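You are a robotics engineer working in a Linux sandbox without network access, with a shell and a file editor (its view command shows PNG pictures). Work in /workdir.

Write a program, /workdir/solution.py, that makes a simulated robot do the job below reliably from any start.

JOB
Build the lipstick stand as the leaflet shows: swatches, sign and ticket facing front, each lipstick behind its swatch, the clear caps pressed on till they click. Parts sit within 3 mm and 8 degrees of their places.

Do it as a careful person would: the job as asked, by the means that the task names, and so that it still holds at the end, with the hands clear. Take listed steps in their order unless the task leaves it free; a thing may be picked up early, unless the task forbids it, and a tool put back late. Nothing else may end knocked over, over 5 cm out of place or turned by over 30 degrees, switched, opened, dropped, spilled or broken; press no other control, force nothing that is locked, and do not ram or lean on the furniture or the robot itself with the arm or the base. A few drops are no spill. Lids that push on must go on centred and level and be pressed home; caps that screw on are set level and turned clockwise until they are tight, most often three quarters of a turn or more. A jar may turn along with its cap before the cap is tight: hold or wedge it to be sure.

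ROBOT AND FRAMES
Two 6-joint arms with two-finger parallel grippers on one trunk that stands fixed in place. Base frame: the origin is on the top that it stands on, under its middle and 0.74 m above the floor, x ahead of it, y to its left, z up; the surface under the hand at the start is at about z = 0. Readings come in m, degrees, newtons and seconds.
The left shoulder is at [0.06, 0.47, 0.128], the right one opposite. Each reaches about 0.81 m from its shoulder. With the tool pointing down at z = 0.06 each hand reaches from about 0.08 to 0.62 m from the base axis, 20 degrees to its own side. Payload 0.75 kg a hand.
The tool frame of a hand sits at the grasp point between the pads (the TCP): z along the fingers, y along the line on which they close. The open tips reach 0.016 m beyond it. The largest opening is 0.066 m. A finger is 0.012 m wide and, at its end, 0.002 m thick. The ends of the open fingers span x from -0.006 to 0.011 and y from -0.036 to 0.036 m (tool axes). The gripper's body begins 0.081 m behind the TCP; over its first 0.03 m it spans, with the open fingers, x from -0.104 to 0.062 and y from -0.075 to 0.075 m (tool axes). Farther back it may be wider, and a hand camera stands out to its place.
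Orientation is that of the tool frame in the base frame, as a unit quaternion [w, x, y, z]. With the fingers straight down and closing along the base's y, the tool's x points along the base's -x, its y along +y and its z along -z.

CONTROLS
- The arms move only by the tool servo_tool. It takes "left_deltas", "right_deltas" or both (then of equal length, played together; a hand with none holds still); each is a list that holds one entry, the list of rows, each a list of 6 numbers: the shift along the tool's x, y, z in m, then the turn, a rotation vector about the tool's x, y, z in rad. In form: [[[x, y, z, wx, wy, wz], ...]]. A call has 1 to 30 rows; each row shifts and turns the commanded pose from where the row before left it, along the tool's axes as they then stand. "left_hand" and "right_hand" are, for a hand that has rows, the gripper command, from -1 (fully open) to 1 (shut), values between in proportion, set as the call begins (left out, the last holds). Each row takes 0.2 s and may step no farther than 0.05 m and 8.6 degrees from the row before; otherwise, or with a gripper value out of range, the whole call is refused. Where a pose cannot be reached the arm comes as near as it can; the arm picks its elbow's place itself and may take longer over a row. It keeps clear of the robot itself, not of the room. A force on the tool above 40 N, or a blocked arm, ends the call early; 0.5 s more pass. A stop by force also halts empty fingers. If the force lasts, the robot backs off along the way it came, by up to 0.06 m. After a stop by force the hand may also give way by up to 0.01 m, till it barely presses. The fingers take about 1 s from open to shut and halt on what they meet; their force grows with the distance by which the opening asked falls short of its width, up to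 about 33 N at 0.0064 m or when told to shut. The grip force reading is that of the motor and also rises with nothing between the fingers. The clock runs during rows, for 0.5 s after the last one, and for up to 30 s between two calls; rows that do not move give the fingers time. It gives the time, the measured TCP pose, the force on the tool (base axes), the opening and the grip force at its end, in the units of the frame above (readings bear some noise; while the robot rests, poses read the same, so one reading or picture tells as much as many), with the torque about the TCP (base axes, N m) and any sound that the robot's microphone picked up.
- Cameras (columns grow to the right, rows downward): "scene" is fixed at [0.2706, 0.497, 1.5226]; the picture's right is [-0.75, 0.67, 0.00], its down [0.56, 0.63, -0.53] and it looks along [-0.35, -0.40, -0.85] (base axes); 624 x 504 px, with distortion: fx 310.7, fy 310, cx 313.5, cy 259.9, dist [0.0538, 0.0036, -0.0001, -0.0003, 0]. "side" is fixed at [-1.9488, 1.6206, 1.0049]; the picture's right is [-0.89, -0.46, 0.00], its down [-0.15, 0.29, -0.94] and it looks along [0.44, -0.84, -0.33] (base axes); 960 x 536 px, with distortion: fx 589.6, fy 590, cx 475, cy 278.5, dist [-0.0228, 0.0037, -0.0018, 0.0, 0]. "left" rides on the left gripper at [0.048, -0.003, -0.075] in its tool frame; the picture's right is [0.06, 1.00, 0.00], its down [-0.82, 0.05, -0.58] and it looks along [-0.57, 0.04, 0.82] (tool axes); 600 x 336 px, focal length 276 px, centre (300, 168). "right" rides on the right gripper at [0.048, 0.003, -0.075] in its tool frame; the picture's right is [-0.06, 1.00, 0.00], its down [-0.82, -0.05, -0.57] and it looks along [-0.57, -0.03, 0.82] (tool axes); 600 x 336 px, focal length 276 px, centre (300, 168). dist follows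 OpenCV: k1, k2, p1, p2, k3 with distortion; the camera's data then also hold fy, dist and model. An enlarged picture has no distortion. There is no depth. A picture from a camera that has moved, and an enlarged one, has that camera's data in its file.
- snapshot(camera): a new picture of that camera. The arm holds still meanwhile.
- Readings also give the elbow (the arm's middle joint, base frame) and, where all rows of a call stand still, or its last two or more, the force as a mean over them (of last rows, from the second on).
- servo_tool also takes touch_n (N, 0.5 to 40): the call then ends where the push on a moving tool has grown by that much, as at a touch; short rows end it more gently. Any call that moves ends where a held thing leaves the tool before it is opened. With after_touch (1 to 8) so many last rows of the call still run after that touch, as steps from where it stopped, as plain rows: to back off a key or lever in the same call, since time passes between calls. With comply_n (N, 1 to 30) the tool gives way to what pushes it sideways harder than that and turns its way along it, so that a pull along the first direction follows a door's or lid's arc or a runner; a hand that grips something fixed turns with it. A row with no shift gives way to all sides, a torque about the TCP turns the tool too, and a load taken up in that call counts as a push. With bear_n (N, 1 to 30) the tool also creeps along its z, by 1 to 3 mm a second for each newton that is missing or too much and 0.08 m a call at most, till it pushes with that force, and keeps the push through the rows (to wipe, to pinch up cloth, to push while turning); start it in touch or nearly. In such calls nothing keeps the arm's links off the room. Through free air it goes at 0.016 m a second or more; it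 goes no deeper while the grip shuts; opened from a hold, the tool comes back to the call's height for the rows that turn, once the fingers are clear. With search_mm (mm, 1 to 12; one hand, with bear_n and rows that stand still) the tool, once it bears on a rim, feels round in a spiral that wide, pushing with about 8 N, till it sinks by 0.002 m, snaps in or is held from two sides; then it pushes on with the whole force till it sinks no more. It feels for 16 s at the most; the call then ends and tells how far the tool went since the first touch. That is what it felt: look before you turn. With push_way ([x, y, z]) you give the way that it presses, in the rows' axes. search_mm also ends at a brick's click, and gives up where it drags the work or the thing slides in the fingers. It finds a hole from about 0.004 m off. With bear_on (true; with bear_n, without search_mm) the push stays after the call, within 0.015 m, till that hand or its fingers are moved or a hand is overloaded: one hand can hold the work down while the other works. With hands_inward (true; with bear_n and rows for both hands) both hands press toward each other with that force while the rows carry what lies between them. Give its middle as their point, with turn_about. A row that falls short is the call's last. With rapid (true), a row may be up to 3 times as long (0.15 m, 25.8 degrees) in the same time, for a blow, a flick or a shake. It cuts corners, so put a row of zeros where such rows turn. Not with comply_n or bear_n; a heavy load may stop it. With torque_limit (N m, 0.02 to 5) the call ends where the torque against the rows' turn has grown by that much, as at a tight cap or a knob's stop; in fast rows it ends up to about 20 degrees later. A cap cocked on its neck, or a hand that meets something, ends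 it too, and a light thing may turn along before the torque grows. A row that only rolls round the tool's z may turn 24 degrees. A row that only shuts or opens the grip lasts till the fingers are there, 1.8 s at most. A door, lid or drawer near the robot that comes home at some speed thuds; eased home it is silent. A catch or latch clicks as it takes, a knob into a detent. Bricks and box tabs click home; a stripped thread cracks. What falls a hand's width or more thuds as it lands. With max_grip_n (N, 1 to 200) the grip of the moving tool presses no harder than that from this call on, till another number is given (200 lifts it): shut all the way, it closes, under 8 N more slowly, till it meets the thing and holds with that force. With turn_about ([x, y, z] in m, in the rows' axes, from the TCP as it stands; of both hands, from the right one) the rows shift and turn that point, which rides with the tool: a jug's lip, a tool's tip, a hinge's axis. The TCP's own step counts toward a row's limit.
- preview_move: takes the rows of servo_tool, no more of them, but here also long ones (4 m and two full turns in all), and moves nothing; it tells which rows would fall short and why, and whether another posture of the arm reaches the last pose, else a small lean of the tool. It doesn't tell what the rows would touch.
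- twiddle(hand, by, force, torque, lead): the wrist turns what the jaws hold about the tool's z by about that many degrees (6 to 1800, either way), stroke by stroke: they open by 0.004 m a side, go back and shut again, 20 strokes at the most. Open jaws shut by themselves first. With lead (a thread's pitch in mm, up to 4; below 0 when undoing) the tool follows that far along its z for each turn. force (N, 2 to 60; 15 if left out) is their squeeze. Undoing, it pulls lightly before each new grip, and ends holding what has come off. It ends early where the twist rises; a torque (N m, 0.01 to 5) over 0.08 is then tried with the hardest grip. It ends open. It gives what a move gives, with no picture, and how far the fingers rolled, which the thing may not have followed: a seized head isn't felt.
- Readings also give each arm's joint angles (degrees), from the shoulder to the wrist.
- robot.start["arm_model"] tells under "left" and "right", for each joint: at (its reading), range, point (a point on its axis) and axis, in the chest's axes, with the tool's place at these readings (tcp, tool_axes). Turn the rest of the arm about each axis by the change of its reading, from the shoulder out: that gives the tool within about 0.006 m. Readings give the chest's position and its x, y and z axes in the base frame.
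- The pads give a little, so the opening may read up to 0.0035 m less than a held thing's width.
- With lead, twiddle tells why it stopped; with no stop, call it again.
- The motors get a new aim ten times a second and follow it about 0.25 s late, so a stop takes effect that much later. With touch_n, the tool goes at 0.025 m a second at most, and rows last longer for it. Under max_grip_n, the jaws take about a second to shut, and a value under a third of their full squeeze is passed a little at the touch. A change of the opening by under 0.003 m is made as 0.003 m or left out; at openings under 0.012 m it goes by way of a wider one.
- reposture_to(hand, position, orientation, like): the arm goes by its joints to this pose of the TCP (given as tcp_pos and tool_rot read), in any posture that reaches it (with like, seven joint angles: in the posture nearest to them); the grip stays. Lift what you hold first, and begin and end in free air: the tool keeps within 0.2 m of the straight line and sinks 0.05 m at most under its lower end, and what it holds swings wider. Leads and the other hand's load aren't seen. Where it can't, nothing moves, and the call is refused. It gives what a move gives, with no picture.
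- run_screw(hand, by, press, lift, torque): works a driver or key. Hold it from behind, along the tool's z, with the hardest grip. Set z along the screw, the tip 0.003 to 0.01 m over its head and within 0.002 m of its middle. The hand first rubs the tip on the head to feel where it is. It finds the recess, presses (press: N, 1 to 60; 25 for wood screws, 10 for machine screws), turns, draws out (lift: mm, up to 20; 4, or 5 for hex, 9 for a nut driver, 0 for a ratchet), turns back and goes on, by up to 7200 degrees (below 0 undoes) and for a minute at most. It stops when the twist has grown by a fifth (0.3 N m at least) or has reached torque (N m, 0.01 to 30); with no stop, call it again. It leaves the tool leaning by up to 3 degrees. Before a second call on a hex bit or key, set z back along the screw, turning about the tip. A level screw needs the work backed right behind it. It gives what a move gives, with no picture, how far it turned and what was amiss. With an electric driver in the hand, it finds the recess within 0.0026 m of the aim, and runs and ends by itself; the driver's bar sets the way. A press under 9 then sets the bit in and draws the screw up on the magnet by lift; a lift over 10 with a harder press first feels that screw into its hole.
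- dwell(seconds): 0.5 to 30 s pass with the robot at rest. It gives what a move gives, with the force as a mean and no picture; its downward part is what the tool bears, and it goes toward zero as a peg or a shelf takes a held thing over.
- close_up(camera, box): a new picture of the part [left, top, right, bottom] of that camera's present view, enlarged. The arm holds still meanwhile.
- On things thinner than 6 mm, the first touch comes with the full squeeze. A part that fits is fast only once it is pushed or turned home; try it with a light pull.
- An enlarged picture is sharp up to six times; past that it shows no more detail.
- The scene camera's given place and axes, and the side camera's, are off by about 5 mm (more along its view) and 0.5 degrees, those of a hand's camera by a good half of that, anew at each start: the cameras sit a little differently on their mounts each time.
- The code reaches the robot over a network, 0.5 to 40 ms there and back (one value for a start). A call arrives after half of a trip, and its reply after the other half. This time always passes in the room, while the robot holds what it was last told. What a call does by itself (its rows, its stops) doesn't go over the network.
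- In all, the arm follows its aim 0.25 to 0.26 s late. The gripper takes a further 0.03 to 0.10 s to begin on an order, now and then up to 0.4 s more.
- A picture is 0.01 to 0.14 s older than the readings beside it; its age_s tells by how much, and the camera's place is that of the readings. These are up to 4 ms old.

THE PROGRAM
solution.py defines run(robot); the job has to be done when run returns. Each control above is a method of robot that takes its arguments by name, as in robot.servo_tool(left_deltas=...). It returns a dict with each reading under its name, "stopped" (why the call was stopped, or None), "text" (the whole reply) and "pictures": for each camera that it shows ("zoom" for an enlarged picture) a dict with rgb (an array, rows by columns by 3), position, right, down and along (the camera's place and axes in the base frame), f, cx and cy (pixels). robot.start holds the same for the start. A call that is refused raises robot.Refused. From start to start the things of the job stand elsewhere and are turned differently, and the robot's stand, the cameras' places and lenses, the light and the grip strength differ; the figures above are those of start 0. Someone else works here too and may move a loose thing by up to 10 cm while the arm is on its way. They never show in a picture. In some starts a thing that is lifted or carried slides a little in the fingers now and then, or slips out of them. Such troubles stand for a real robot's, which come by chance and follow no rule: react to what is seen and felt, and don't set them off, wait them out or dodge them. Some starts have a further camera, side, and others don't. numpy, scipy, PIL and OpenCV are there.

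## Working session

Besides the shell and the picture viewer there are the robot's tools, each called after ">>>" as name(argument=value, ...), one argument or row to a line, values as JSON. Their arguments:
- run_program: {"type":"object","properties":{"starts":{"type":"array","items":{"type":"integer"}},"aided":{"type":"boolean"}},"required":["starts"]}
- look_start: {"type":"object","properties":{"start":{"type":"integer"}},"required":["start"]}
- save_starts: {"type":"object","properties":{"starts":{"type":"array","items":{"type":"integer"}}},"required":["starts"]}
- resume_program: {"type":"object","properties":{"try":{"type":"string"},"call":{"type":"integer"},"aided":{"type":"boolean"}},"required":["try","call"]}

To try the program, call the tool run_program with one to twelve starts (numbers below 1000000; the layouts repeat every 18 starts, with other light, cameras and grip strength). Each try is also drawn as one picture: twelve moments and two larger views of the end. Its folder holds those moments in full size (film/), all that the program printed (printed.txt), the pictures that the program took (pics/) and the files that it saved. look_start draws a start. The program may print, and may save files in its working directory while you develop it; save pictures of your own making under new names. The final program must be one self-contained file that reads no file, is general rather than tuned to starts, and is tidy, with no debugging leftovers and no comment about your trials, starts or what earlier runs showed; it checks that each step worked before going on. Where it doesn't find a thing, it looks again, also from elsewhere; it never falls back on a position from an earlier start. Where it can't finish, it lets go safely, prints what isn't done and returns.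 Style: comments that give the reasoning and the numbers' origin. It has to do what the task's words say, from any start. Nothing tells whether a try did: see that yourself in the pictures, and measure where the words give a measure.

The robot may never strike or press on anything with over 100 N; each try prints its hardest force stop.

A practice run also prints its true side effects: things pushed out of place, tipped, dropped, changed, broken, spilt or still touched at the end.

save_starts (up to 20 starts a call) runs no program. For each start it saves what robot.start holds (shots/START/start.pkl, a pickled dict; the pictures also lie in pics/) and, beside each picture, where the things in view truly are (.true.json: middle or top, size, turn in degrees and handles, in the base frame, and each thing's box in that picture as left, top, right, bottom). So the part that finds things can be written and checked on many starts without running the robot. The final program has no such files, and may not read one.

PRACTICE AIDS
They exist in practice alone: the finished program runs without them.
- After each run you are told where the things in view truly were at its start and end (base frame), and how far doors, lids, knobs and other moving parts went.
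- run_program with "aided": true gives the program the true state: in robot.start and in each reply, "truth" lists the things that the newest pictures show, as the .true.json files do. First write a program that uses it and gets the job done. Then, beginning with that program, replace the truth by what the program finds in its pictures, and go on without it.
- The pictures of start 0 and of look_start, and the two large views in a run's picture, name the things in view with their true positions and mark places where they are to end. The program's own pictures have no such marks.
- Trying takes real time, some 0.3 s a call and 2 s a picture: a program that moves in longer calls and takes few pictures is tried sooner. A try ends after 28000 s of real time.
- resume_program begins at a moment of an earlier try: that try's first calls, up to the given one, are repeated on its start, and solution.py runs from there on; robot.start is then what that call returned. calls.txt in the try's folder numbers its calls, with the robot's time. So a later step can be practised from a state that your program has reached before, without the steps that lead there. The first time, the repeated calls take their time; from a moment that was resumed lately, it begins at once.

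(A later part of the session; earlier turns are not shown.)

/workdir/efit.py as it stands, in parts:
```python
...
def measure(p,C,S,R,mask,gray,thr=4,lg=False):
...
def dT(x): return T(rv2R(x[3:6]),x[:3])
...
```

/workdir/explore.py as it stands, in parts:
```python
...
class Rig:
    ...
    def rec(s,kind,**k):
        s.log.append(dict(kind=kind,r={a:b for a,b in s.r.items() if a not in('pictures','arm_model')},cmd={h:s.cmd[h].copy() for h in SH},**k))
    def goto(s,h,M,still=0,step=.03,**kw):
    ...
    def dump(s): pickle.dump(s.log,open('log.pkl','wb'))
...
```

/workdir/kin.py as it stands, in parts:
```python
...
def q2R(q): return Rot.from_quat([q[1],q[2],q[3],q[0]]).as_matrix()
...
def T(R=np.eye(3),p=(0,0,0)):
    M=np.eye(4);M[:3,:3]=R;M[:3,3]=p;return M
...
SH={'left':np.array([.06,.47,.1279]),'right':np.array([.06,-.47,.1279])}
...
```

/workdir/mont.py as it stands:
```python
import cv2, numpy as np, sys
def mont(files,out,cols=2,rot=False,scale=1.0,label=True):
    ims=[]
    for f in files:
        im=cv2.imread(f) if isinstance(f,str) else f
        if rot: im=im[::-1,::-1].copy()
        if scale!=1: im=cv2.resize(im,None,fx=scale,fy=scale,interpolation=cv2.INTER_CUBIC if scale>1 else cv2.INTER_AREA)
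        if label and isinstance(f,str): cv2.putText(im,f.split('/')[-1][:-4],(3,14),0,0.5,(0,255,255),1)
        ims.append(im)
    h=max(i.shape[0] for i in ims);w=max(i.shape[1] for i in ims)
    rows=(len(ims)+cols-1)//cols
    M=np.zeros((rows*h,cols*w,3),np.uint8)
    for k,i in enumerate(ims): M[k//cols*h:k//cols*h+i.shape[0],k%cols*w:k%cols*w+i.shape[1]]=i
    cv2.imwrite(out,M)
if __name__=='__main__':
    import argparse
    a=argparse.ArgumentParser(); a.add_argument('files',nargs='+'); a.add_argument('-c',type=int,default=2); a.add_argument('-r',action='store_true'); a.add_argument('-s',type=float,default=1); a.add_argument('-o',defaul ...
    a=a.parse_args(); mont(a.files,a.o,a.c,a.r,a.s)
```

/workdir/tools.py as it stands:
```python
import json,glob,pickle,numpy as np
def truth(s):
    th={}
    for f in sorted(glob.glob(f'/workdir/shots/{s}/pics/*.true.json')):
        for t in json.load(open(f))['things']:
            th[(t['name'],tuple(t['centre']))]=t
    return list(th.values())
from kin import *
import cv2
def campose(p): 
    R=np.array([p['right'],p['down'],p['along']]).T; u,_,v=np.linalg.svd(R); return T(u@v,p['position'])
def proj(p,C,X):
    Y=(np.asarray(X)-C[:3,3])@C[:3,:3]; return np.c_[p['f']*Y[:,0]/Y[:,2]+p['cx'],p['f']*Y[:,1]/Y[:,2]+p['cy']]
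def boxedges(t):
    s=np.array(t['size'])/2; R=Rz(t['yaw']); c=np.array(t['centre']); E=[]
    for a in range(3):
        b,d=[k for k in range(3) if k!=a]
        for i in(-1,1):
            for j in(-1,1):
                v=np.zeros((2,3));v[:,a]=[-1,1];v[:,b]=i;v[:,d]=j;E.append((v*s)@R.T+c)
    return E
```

```bash
cd /workdir; python3 - <<'EOF'
from tools import *
from mont import mont
L=pickle.load(open('runs/006_start0/log.pkl','rb'))
for e in L:
    if e['r']['stopped'] and e['kind']=='move': print(e['r']['right_joint angles'],e['r']['right_elbow'])
P=[e for e in L if e['kind']=='pic']
G=[e['pic']['rgb'][::-1,::-1,::-1] for e in P if e['name']=='grip']
print([g.shape for g in G],[e['pic']['f'] for e in P if e['name']=='grip'])
gam=lambda g:(255*(g/255.)**.6).astype('u1')
mont([gam(g) for g in G[1::2]],'tmp/m.png',3)
F=[e['pic']['rgb'][:,:,::-1] for e in P if e['name']=='fing' and e['h']=='left']
mont([gam(F[i]) for i in (0,1,4,5,8,9)],'tmp/m2.png',2)
EOF
```

```text
[29.6, -29.4, 0.0, 114.6, -35.4, 47.8, 43.0] [-0.023, -0.5169, 0.4192]
[(336, 600, 3), (336, 600, 3), (336, 600, 3), (336, 600, 3), (336, 600, 3), (336, 600, 3), (336, 600, 3), (336, 600, 3), (336, 600, 3), (336, 600, 3)] [275.5, 330.6, 275.5, 330.6, 275.5, 330.6, 275.5, 330.6, 275.5, 330.6]
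```

View /workdir/tmp/m.png

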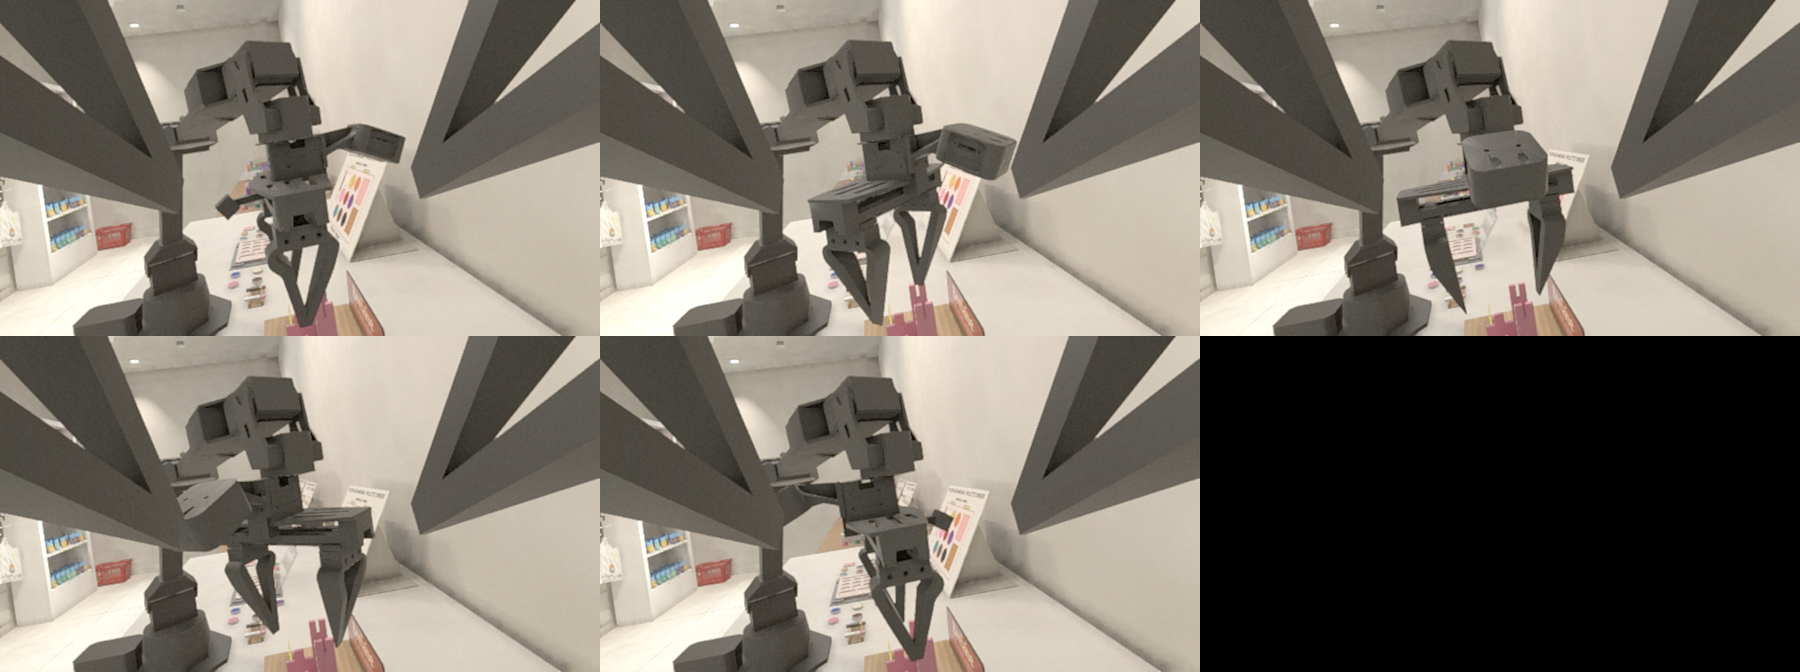

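View /workdir/tmp/m2.png

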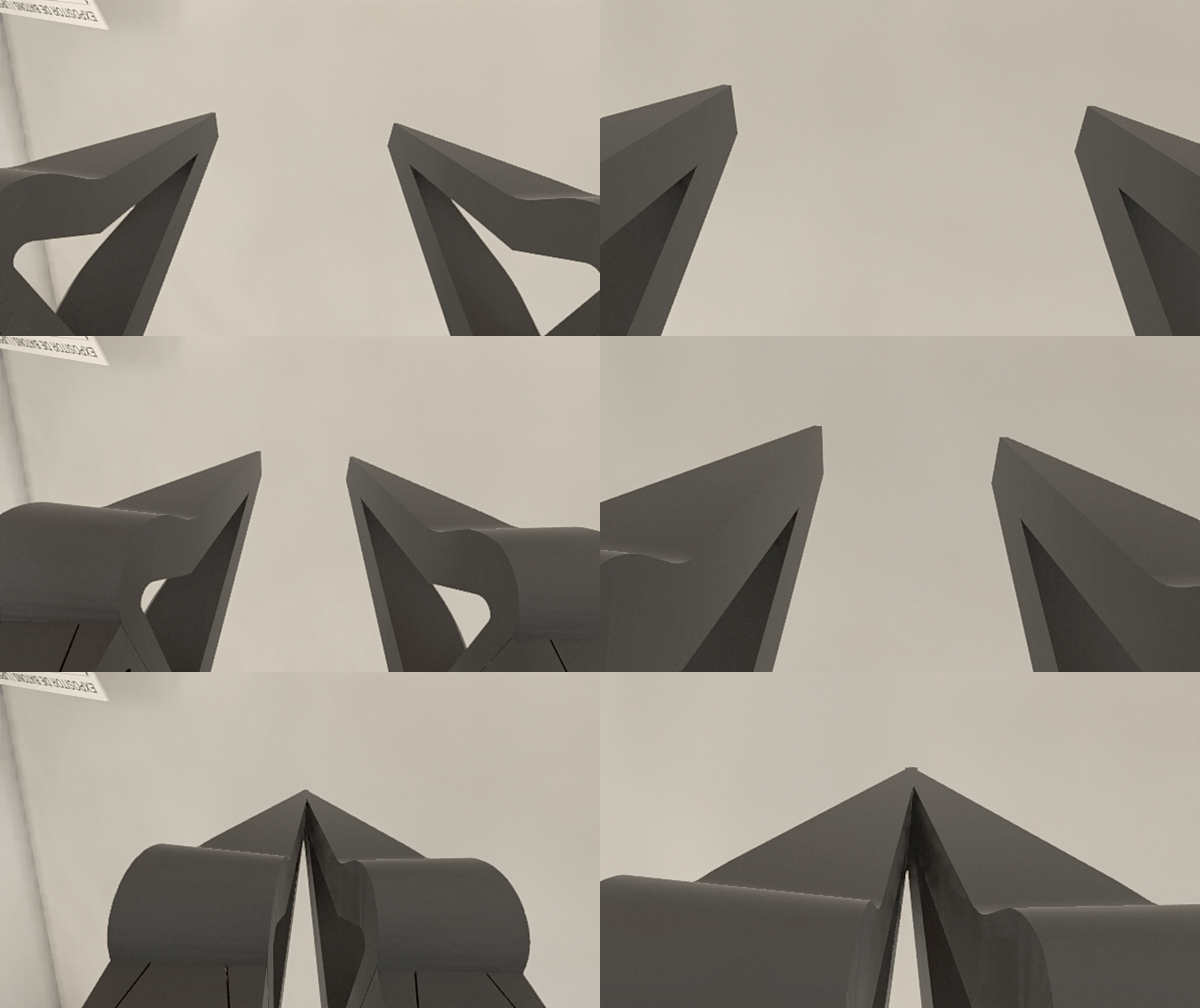

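```bash
cd /workdir; cat > an3.py <<'EOF'
from efit import *
from scipy.optimize import least_squares
from mont import mont
np.set_printoptions(suppress=True,linewidth=200,precision=4)
L=pickle.load(open('runs/006_start0/log.pkl','rb'))
V=[]
def mountof(h):
    s=1 if h=='left' else -1
    R=np.array([[.0607*s,-.8166,-.574],[.9982,.0497*s,.035*s],[0,-.575,.8181]]);u,_,v=np.linalg.svd(R)
    return T(u@v,[.0479,-.003*s,-.075])
for e in L:
    if e['kind']=='pic' and e['name']=='fing': V.append((e['pic'],e['r'][e['h']+'_width'],(0,e['h'])))
keys=[(0,'left'),(0,'right')]
for s in range(1,18):
    d=pickle.load(open(f'shots/{s}/start.pkl','rb'))
    for h in SH: V.append((d['pictures'][h],.066,(s,h)));keys.append((s,h))
g=np.array([.009,0,.016, -.002,0,.016, .0015, .3,.3, -.3,.06])
def lines(g,w):
    A,B=g[:3],g[3:6];A2=A+[0,g[6],0];S=[]
    for sg in(-1,1):
        m=np.array([1,sg,1]);o=np.array([0,w/2,0])
        f=lambda a,b,out,n:np.c_[(np.linspace(a,b,n+2)[1:-1]+o)*m,np.tile((b-a)/np.linalg.norm(b-a)*m,(n,1)),np.tile(np.array(out)*m,(n,1))]
        S+=[f(A2,A2+np.array([g[7],g[8],-1])*.028,[1,0,1],30),f(A,B,[0,-1,0],10),f(B,B+np.array([g[9],g[10],-1])*.05,[0,-1,0],30)]
    return np.vstack(S)
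cam={k:np.zeros(6) for k in keys}
for it,R in enumerate((25,25,15,10,6,4,2,2)):
    M=[]
    for p,w,k in V:
        gray=cv2.cvtColor(p['rgb'],cv2.COLOR_RGB2GRAY).astype('f');C=mountof(k[1])@dT(cam[k]);S=lines(g,w)
        X,U,N,ok=measure(p,C,S,R,gray*0,gray,30)
        if w<.01: 
            keep=(np.arange(len(ok))%70<30)[ok];ok=ok&(np.arange(len(ok))%70<30);U=U[keep];N=N[keep]
        M.append((ok,U,N))
    def res(x):
        r=[]
        for (p,w,k),(ok,U,N) in zip(V,M):
            i=keys.index(k);C=mountof(k[1])@dT(x[11+6*i:17+6*i]);r.append(((proj(p,C,lines(x[:11],w)[ok,:3])-U)*N).sum(1)/(R*.1))
        c=x[11:].reshape(-1,6)/([.003]*3+[.005]*3)
        return np.concatenate(r+[c.ravel(),[(x[6]-.0015)/.0003,(x[2]-x[5])/.0002,(x[1]-x[4])/.0002]])
    x=np.r_[g,np.concatenate([cam[k] for k in keys])]
    from scipy.sparse import lil_matrix
    n=len(res(x));sp=lil_matrix((n,len(x)));sp[:,:11]=1;a=0
    for (p,w,k),(ok,U,N) in zip(V,M): i=keys.index(k);sp[a:a+len(U),11+6*i:17+6*i]=1;a+=len(U)
    for j in range(len(x)-11): sp[a+j,11+j]=1
    s=least_squares(res,x,loss='cauchy',x_scale=np.r_[[.001]*7,[.03]*4,([.001]*3+[.005]*3)*len(keys)],jac_sparsity=sp,max_nfev=12)
    g=s.x[:11];cam={k:s.x[11+6*i:17+6*i] for i,k in enumerate(keys)}
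    print(R,g,np.median(abs(s.fun))*R*.1)
c=np.array(list(cam.values()));print(c[:2],c.mean(0),c.std(0))
pickle.dump((g,cam),open('tmp/fing.pkl','wb'))
EOF
time python3 an3.py; python3 - <<'EOF'
from tools import *
from mont import mont
L=pickle.load(open('runs/006_start0/log.pkl','rb'))
P=[e for e in L if e['kind']=='pic']
G=[e['pic']['rgb'][::-1,::-1,::-1] for e in P if e['name']=='rack']
mont([G[i] for i in (0,1,2,3,6,9,12,14)],'tmp/m.png',2)
EOF
```

```text
25 [ 0.0078  0.0003  0.0156 -0.0021  0.0005  0.0159  0.0017  0.2747  0.294  -0.2998  0.0697] 2.0319511347783283
25 [ 0.0081 -0.      0.0156 -0.0021  0.0003  0.016   0.0011  0.2672  0.2913 -0.3075  0.0775] 1.4005968816758823
15 [ 0.0082  0.0001  0.0155 -0.0019  0.0001  0.016   0.0012  0.2575  0.2909 -0.3126  0.0801] 1.037172102597884
10 [ 0.0082  0.0001  0.0155 -0.0019  0.0001  0.016   0.0014  0.2523  0.2914 -0.3138  0.08  ] 0.8244441707776432
6 [ 0.0083  0.      0.0156 -0.0018  0.      0.016   0.0014  0.2472  0.2921 -0.3155  0.0801] 0.6006318663345698
4 [ 0.0084 -0.0001  0.0156 -0.0018  0.      0.0161  0.0015  0.2454  0.2931 -0.3174  0.0796] 0.394161158973703
2 [ 0.0083 -0.0001  0.0156 -0.0018  0.      0.0161  0.0016  0.2442  0.2936 -0.3201  0.0802] 0.198831223552261
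2 [ 0.0083 -0.0001  0.0156 -0.0017 -0.      0.0161  0.0016  0.2436  0.2937 -0.3208  0.08  ] 0.17848540381167768
[[-0.0012 -0.0011 -0.0031  0.0038 -0.0025  0.0003]
 [-0.0006  0.0006  0.0037 -0.0017 -0.0006  0.0002]] [-0.0001  0.      0.     -0.0001 -0.0002  0.    ] [0.0006 0.0009 0.0009 0.002  0.0016 0.0005]
real	0m25.819s
user	0m25.835s
sys	0m0.232s
```

View /workdir/tmp/m.png

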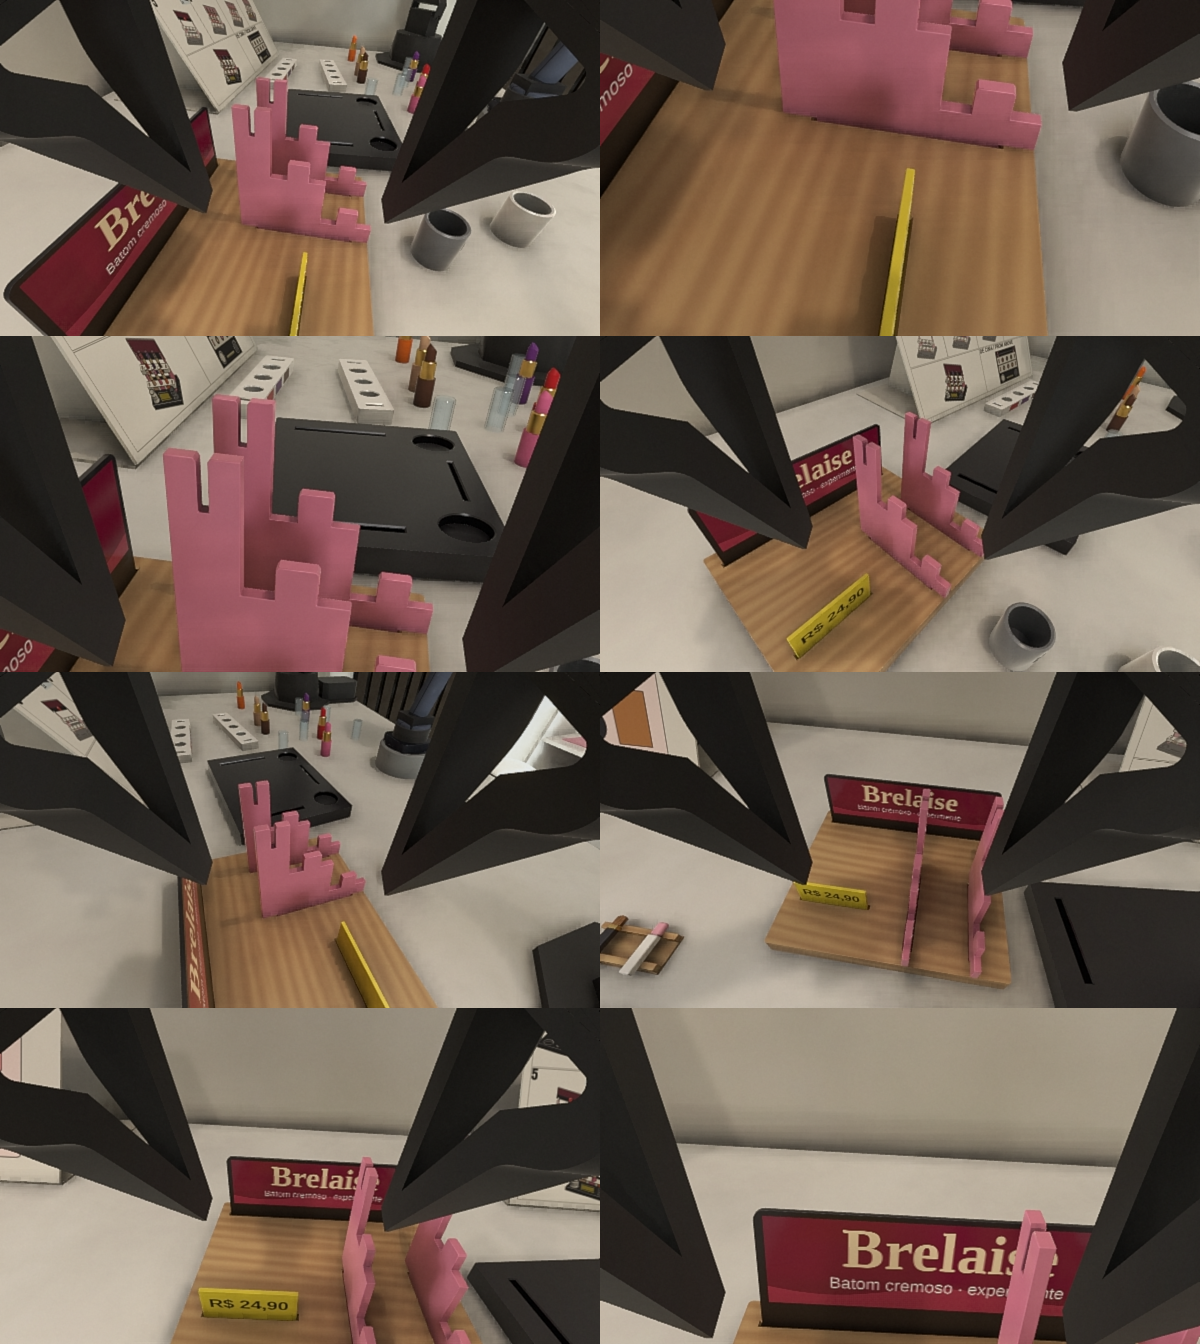

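```bash
cd /workdir
python3 - <<'EOF'
from tools import *
from mont import mont
L=pickle.load(open('runs/006_start0/log.pkl','rb'))
P=[e for e in L if e['kind']=='pic']
g=lambda n:[e['pic']['rgb'][::-1,::-1,::-1] for e in P if e['name']==n]
gam=lambda g:(255*(g/255.)**.55).astype('u1')
B=g('bar');Q=g('plinth');C=g('cup')
mont([B[1],B[2],B[5],B[10],B[13],B[14],gam(Q[1]),gam(Q[9]),gam(Q[15]),C[0]],'tmp/m.png',2)
EOF
```

```text
(no output)
```

View /workdir/tmp/m.png

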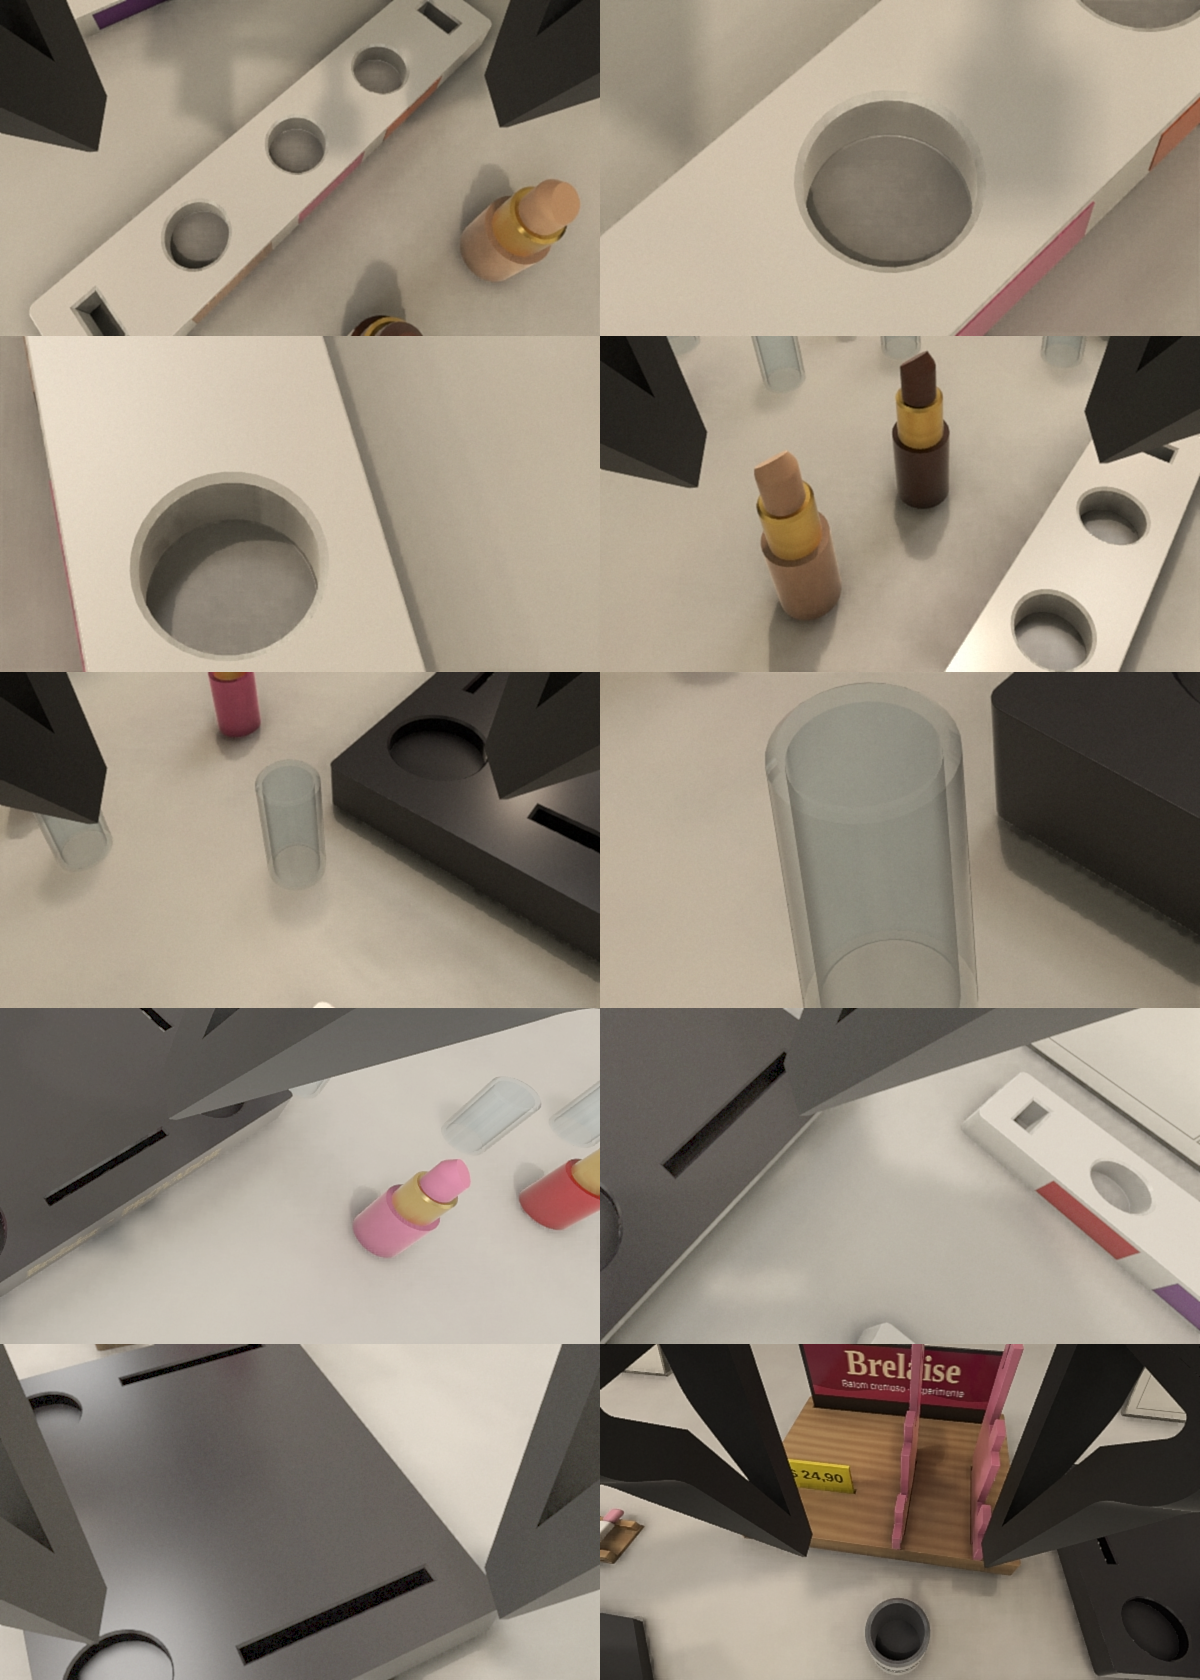

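```bash
cd /workdir; mkdir -p src; cat > src/a_base.py <<'EOF'
"""Builds the lipstick stand of the leaflet, step by step.

The arms are soft and their readings are degrees off, while the parts fit with under a millimetre
of play. So the program keeps one Kalman filter over the errors of both arms and the poses of all
parts, and feeds it by fitting the parts' edges to the pictures of the two hand cameras. Every
grip, and every insertion, is aimed from a picture taken just before it and checked after it.

Units are metres, radians inside formulas and degrees for joints and the named angles. Sizes of
the parts and of the gripper were measured on enlarged pictures of them.
"""
import itertools

import cv2
import numpy as np
from scipy.spatial.transform import Rotation

# ----------------------------------------------------------------------------------------------
# Poses and the arm's kinematics
# ----------------------------------------------------------------------------------------------
MM = 0.001
HANDS = ("left", "right")
norm = np.linalg.norm
inv = np.linalg.inv


def turn(axis, degrees):
    """Rotation matrix about x, y or z (0, 1, 2); for an array of angles, a stack of them."""
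    a = np.radians(degrees)
    R = np.zeros(np.shape(a) + (3, 3))
    i, j = (axis + 1) % 3, (axis + 2) % 3
    R[..., axis, axis] = 1
    R[..., i, i] = R[..., j, j] = np.cos(a)
    R[..., j, i] = np.sin(a)
    R[..., i, j] = -np.sin(a)
    return R


def pose(p=(0, 0, 0), R=np.eye(3)):
    M = np.eye(4)
    M[:3, :3], M[:3, 3] = R, p
    return M


def nudge(step):
    """The pose of a step given as shift and rotation vector."""
    return pose(step[:3], Rotation.from_rotvec(step[3:]).as_matrix())


def step_of(M):
    return np.r_[M[:3, 3], Rotation.from_matrix(M[:3, :3]).as_rotvec()]


def place(M, points):
    return np.asarray(points) @ M[:3, :3].T + M[:3, 3]


def raised(M, height):
    return pose((0, 0, height)) @ M


def unit(v):
    v = np.asarray(v, float)
    return v / np.maximum(norm(v, axis=-1, keepdims=True), 1e-12)


def heading(M):
    return np.degrees(np.arctan2(M[1, 0], M[0, 0]))


def lean(M):
    """Degrees between a pose's z axis and the vertical."""
    return np.degrees(np.arccos(np.clip(M[2, 2], -1, 1)))


def twists(M):
    """The motions (velocity at the base origin, spin) of six small steps along a pose's axes."""
    R = M[:3, :3]
    return np.block([[R, np.cross(M[:3, 3], R.T).T], [np.zeros((3, 3)), R]])


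DOWN = np.diag([-1.0, 1.0, -1.0])
OTHER = {"left": "right", "right": "left"}

# Link lengths as arm_model gives them. Joints here are waist, shoulder, elbow, forearm roll,
# wrist bend and wrist roll, counted alike for both arms.
SHOULDER = {"left": np.array([0.06, 0.47, 0.128]), "right": np.array([0.06, -0.47, 0.128])}
UPPER_ARM, ELBOW_OFFSET, FOREARM, HAND = 0.3, 0.06, 0.3, 0.1997
JOINT_AXES = (2, 1, 1, 2, 1, 2)


def links(hand, q):
    """Rotations and points of the six joints, and the TCP; q may be a stack of postures."""
    q = np.asarray(q, float)
    Rs = list(itertools.accumulate((turn(a, q[..., i]) for i, a in enumerate(JOINT_AXES)), np.matmul))
    shoulder = np.broadcast_to(SHOULDER[hand], q.shape[:-1] + (3,))
    elbow = shoulder + Rs[1] @ [ELBOW_OFFSET, 0, UPPER_ARM]
    wrist = elbow + Rs[2][..., 2] * FOREARM
    return Rs, [shoulder, shoulder, elbow, wrist, wrist, wrist], wrist + Rs[5][..., 2] * HAND


def forward(hand, q):
    Rs, _, tcp = links(hand, q)
    M = np.zeros(tcp.shape[:-1] + (4, 4))
    M[..., :3, :3], M[..., :3, 3], M[..., 3, 3] = Rs[5], tcp, 1
    return M


def inverse(hand, M):
    """Joint angles, elbow up, for a tool pose or a stack of them. Out of reach the arm is straight."""
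    w = M[..., :3, 3] - M[..., :3, 2] * HAND - SHOULDER[hand]
    upper, offset = np.hypot(UPPER_ARM, ELBOW_OFFSET), np.arctan2(ELBOW_OFFSET, UPPER_ARM)
    bend = np.arccos(np.clip(((w * w).sum(-1) - upper ** 2 - FOREARM ** 2) / (2 * upper * FOREARM), -1, 1))
    rise = (np.arctan2(np.hypot(w[..., 0], w[..., 1]), w[..., 2]) - offset
            - np.arctan2(FOREARM * np.sin(bend), upper + FOREARM * np.cos(bend)))
    arm = np.degrees([np.arctan2(w[..., 1], w[..., 0]), rise, bend + offset])
    W = np.swapaxes(turn(2, arm[0]) @ turn(1, arm[1] + arm[2]), -1, -2) @ M[..., :3, :3]
    wrist = np.degrees([np.arctan2(W[..., 1, 2], W[..., 0, 2]), np.arccos(np.clip(W[..., 2, 2], -1, 1)),
                        np.arctan2(W[..., 2, 1], -W[..., 2, 0])])
    return np.stack([*arm, *wrist], -1)


def joint_twists(hand, q):
    """The tool's motion for one degree of each joint, in the form of twists()."""
    Rs, points, _ = links(hand, q)
    axes = np.array([R[:, a] for R, a in zip(Rs, JOINT_AXES)])
    return np.radians(np.hstack([np.cross(points, axes), axes]).T)


def camera_mount(side):
    """A hand camera in its tool frame, as the task's sheet gives it."""
    axes = np.array([[0.0607 * side, -0.8166, -0.574], [0.9982, 0.0497 * side, 0.035 * side], [0, -0.575, 0.8181]])
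    return pose((0.0479, -0.003 * side, -0.075), Rotation.from_matrix(axes).as_matrix())


MOUNT = {"left": camera_mount(1), "right": camera_mount(-1)}

EOF
python3 - <<'EOF'
import sys; sys.path.insert(0,'src')
from a_base import *
import pickle, tools
np.set_printoptions(suppress=True,linewidth=200,precision=3)
for run in ('005_start0','005_start1','006_start0'):
  L=pickle.load(open(f'runs/{run}/log.pkl','rb'))
  for h in HANDS:
    D=[]
    for e in L:
        if e['kind']=='pic' and e['h']==h:
            M=pose(e['r'][h+'_tcp_pos'],tools.q2R(e['r'][h+'_tool_rot']))
            D.append(step_of(inv(M@MOUNT[h])@tools.campose(e['pic']))*([1000]*3+[57.3]*3))
            assert abs(forward(h,inverse(h,M))-M).max()<1e-6
    print(run,h,np.mean(D,0),np.std(D,0))
EOF
```

```text
005_start0 left [-0.267 -0.471  0.563 -0.063 -0.016  0.029] [0.18  0.143 0.165 0.04  0.058 0.052]
005_start0 right [ 0.249  1.11  -0.193  0.002  0.005 -0.098] [0.182 0.176 0.128 0.05  0.046 0.047]
005_start1 left [-0.212 -0.556  0.593 -0.044 -0.1   -0.041] [0.164 0.173 0.154 0.065 0.054 0.049]
005_start1 right [ 0.197  0.997 -0.256  0.087 -0.008 -0.115] [0.153 0.173 0.124 0.065 0.074 0.057]
006_start0 left [-0.264 -0.527  0.616 -0.057 -0.027  0.036] [0.232 0.229 0.12  0.034 0.043 0.05 ]
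006_start0 right [ 0.206  1.081 -0.306  0.02   0.043 -0.059] [0.127 0.159 0.065 0.045 0.065 0.039]
```

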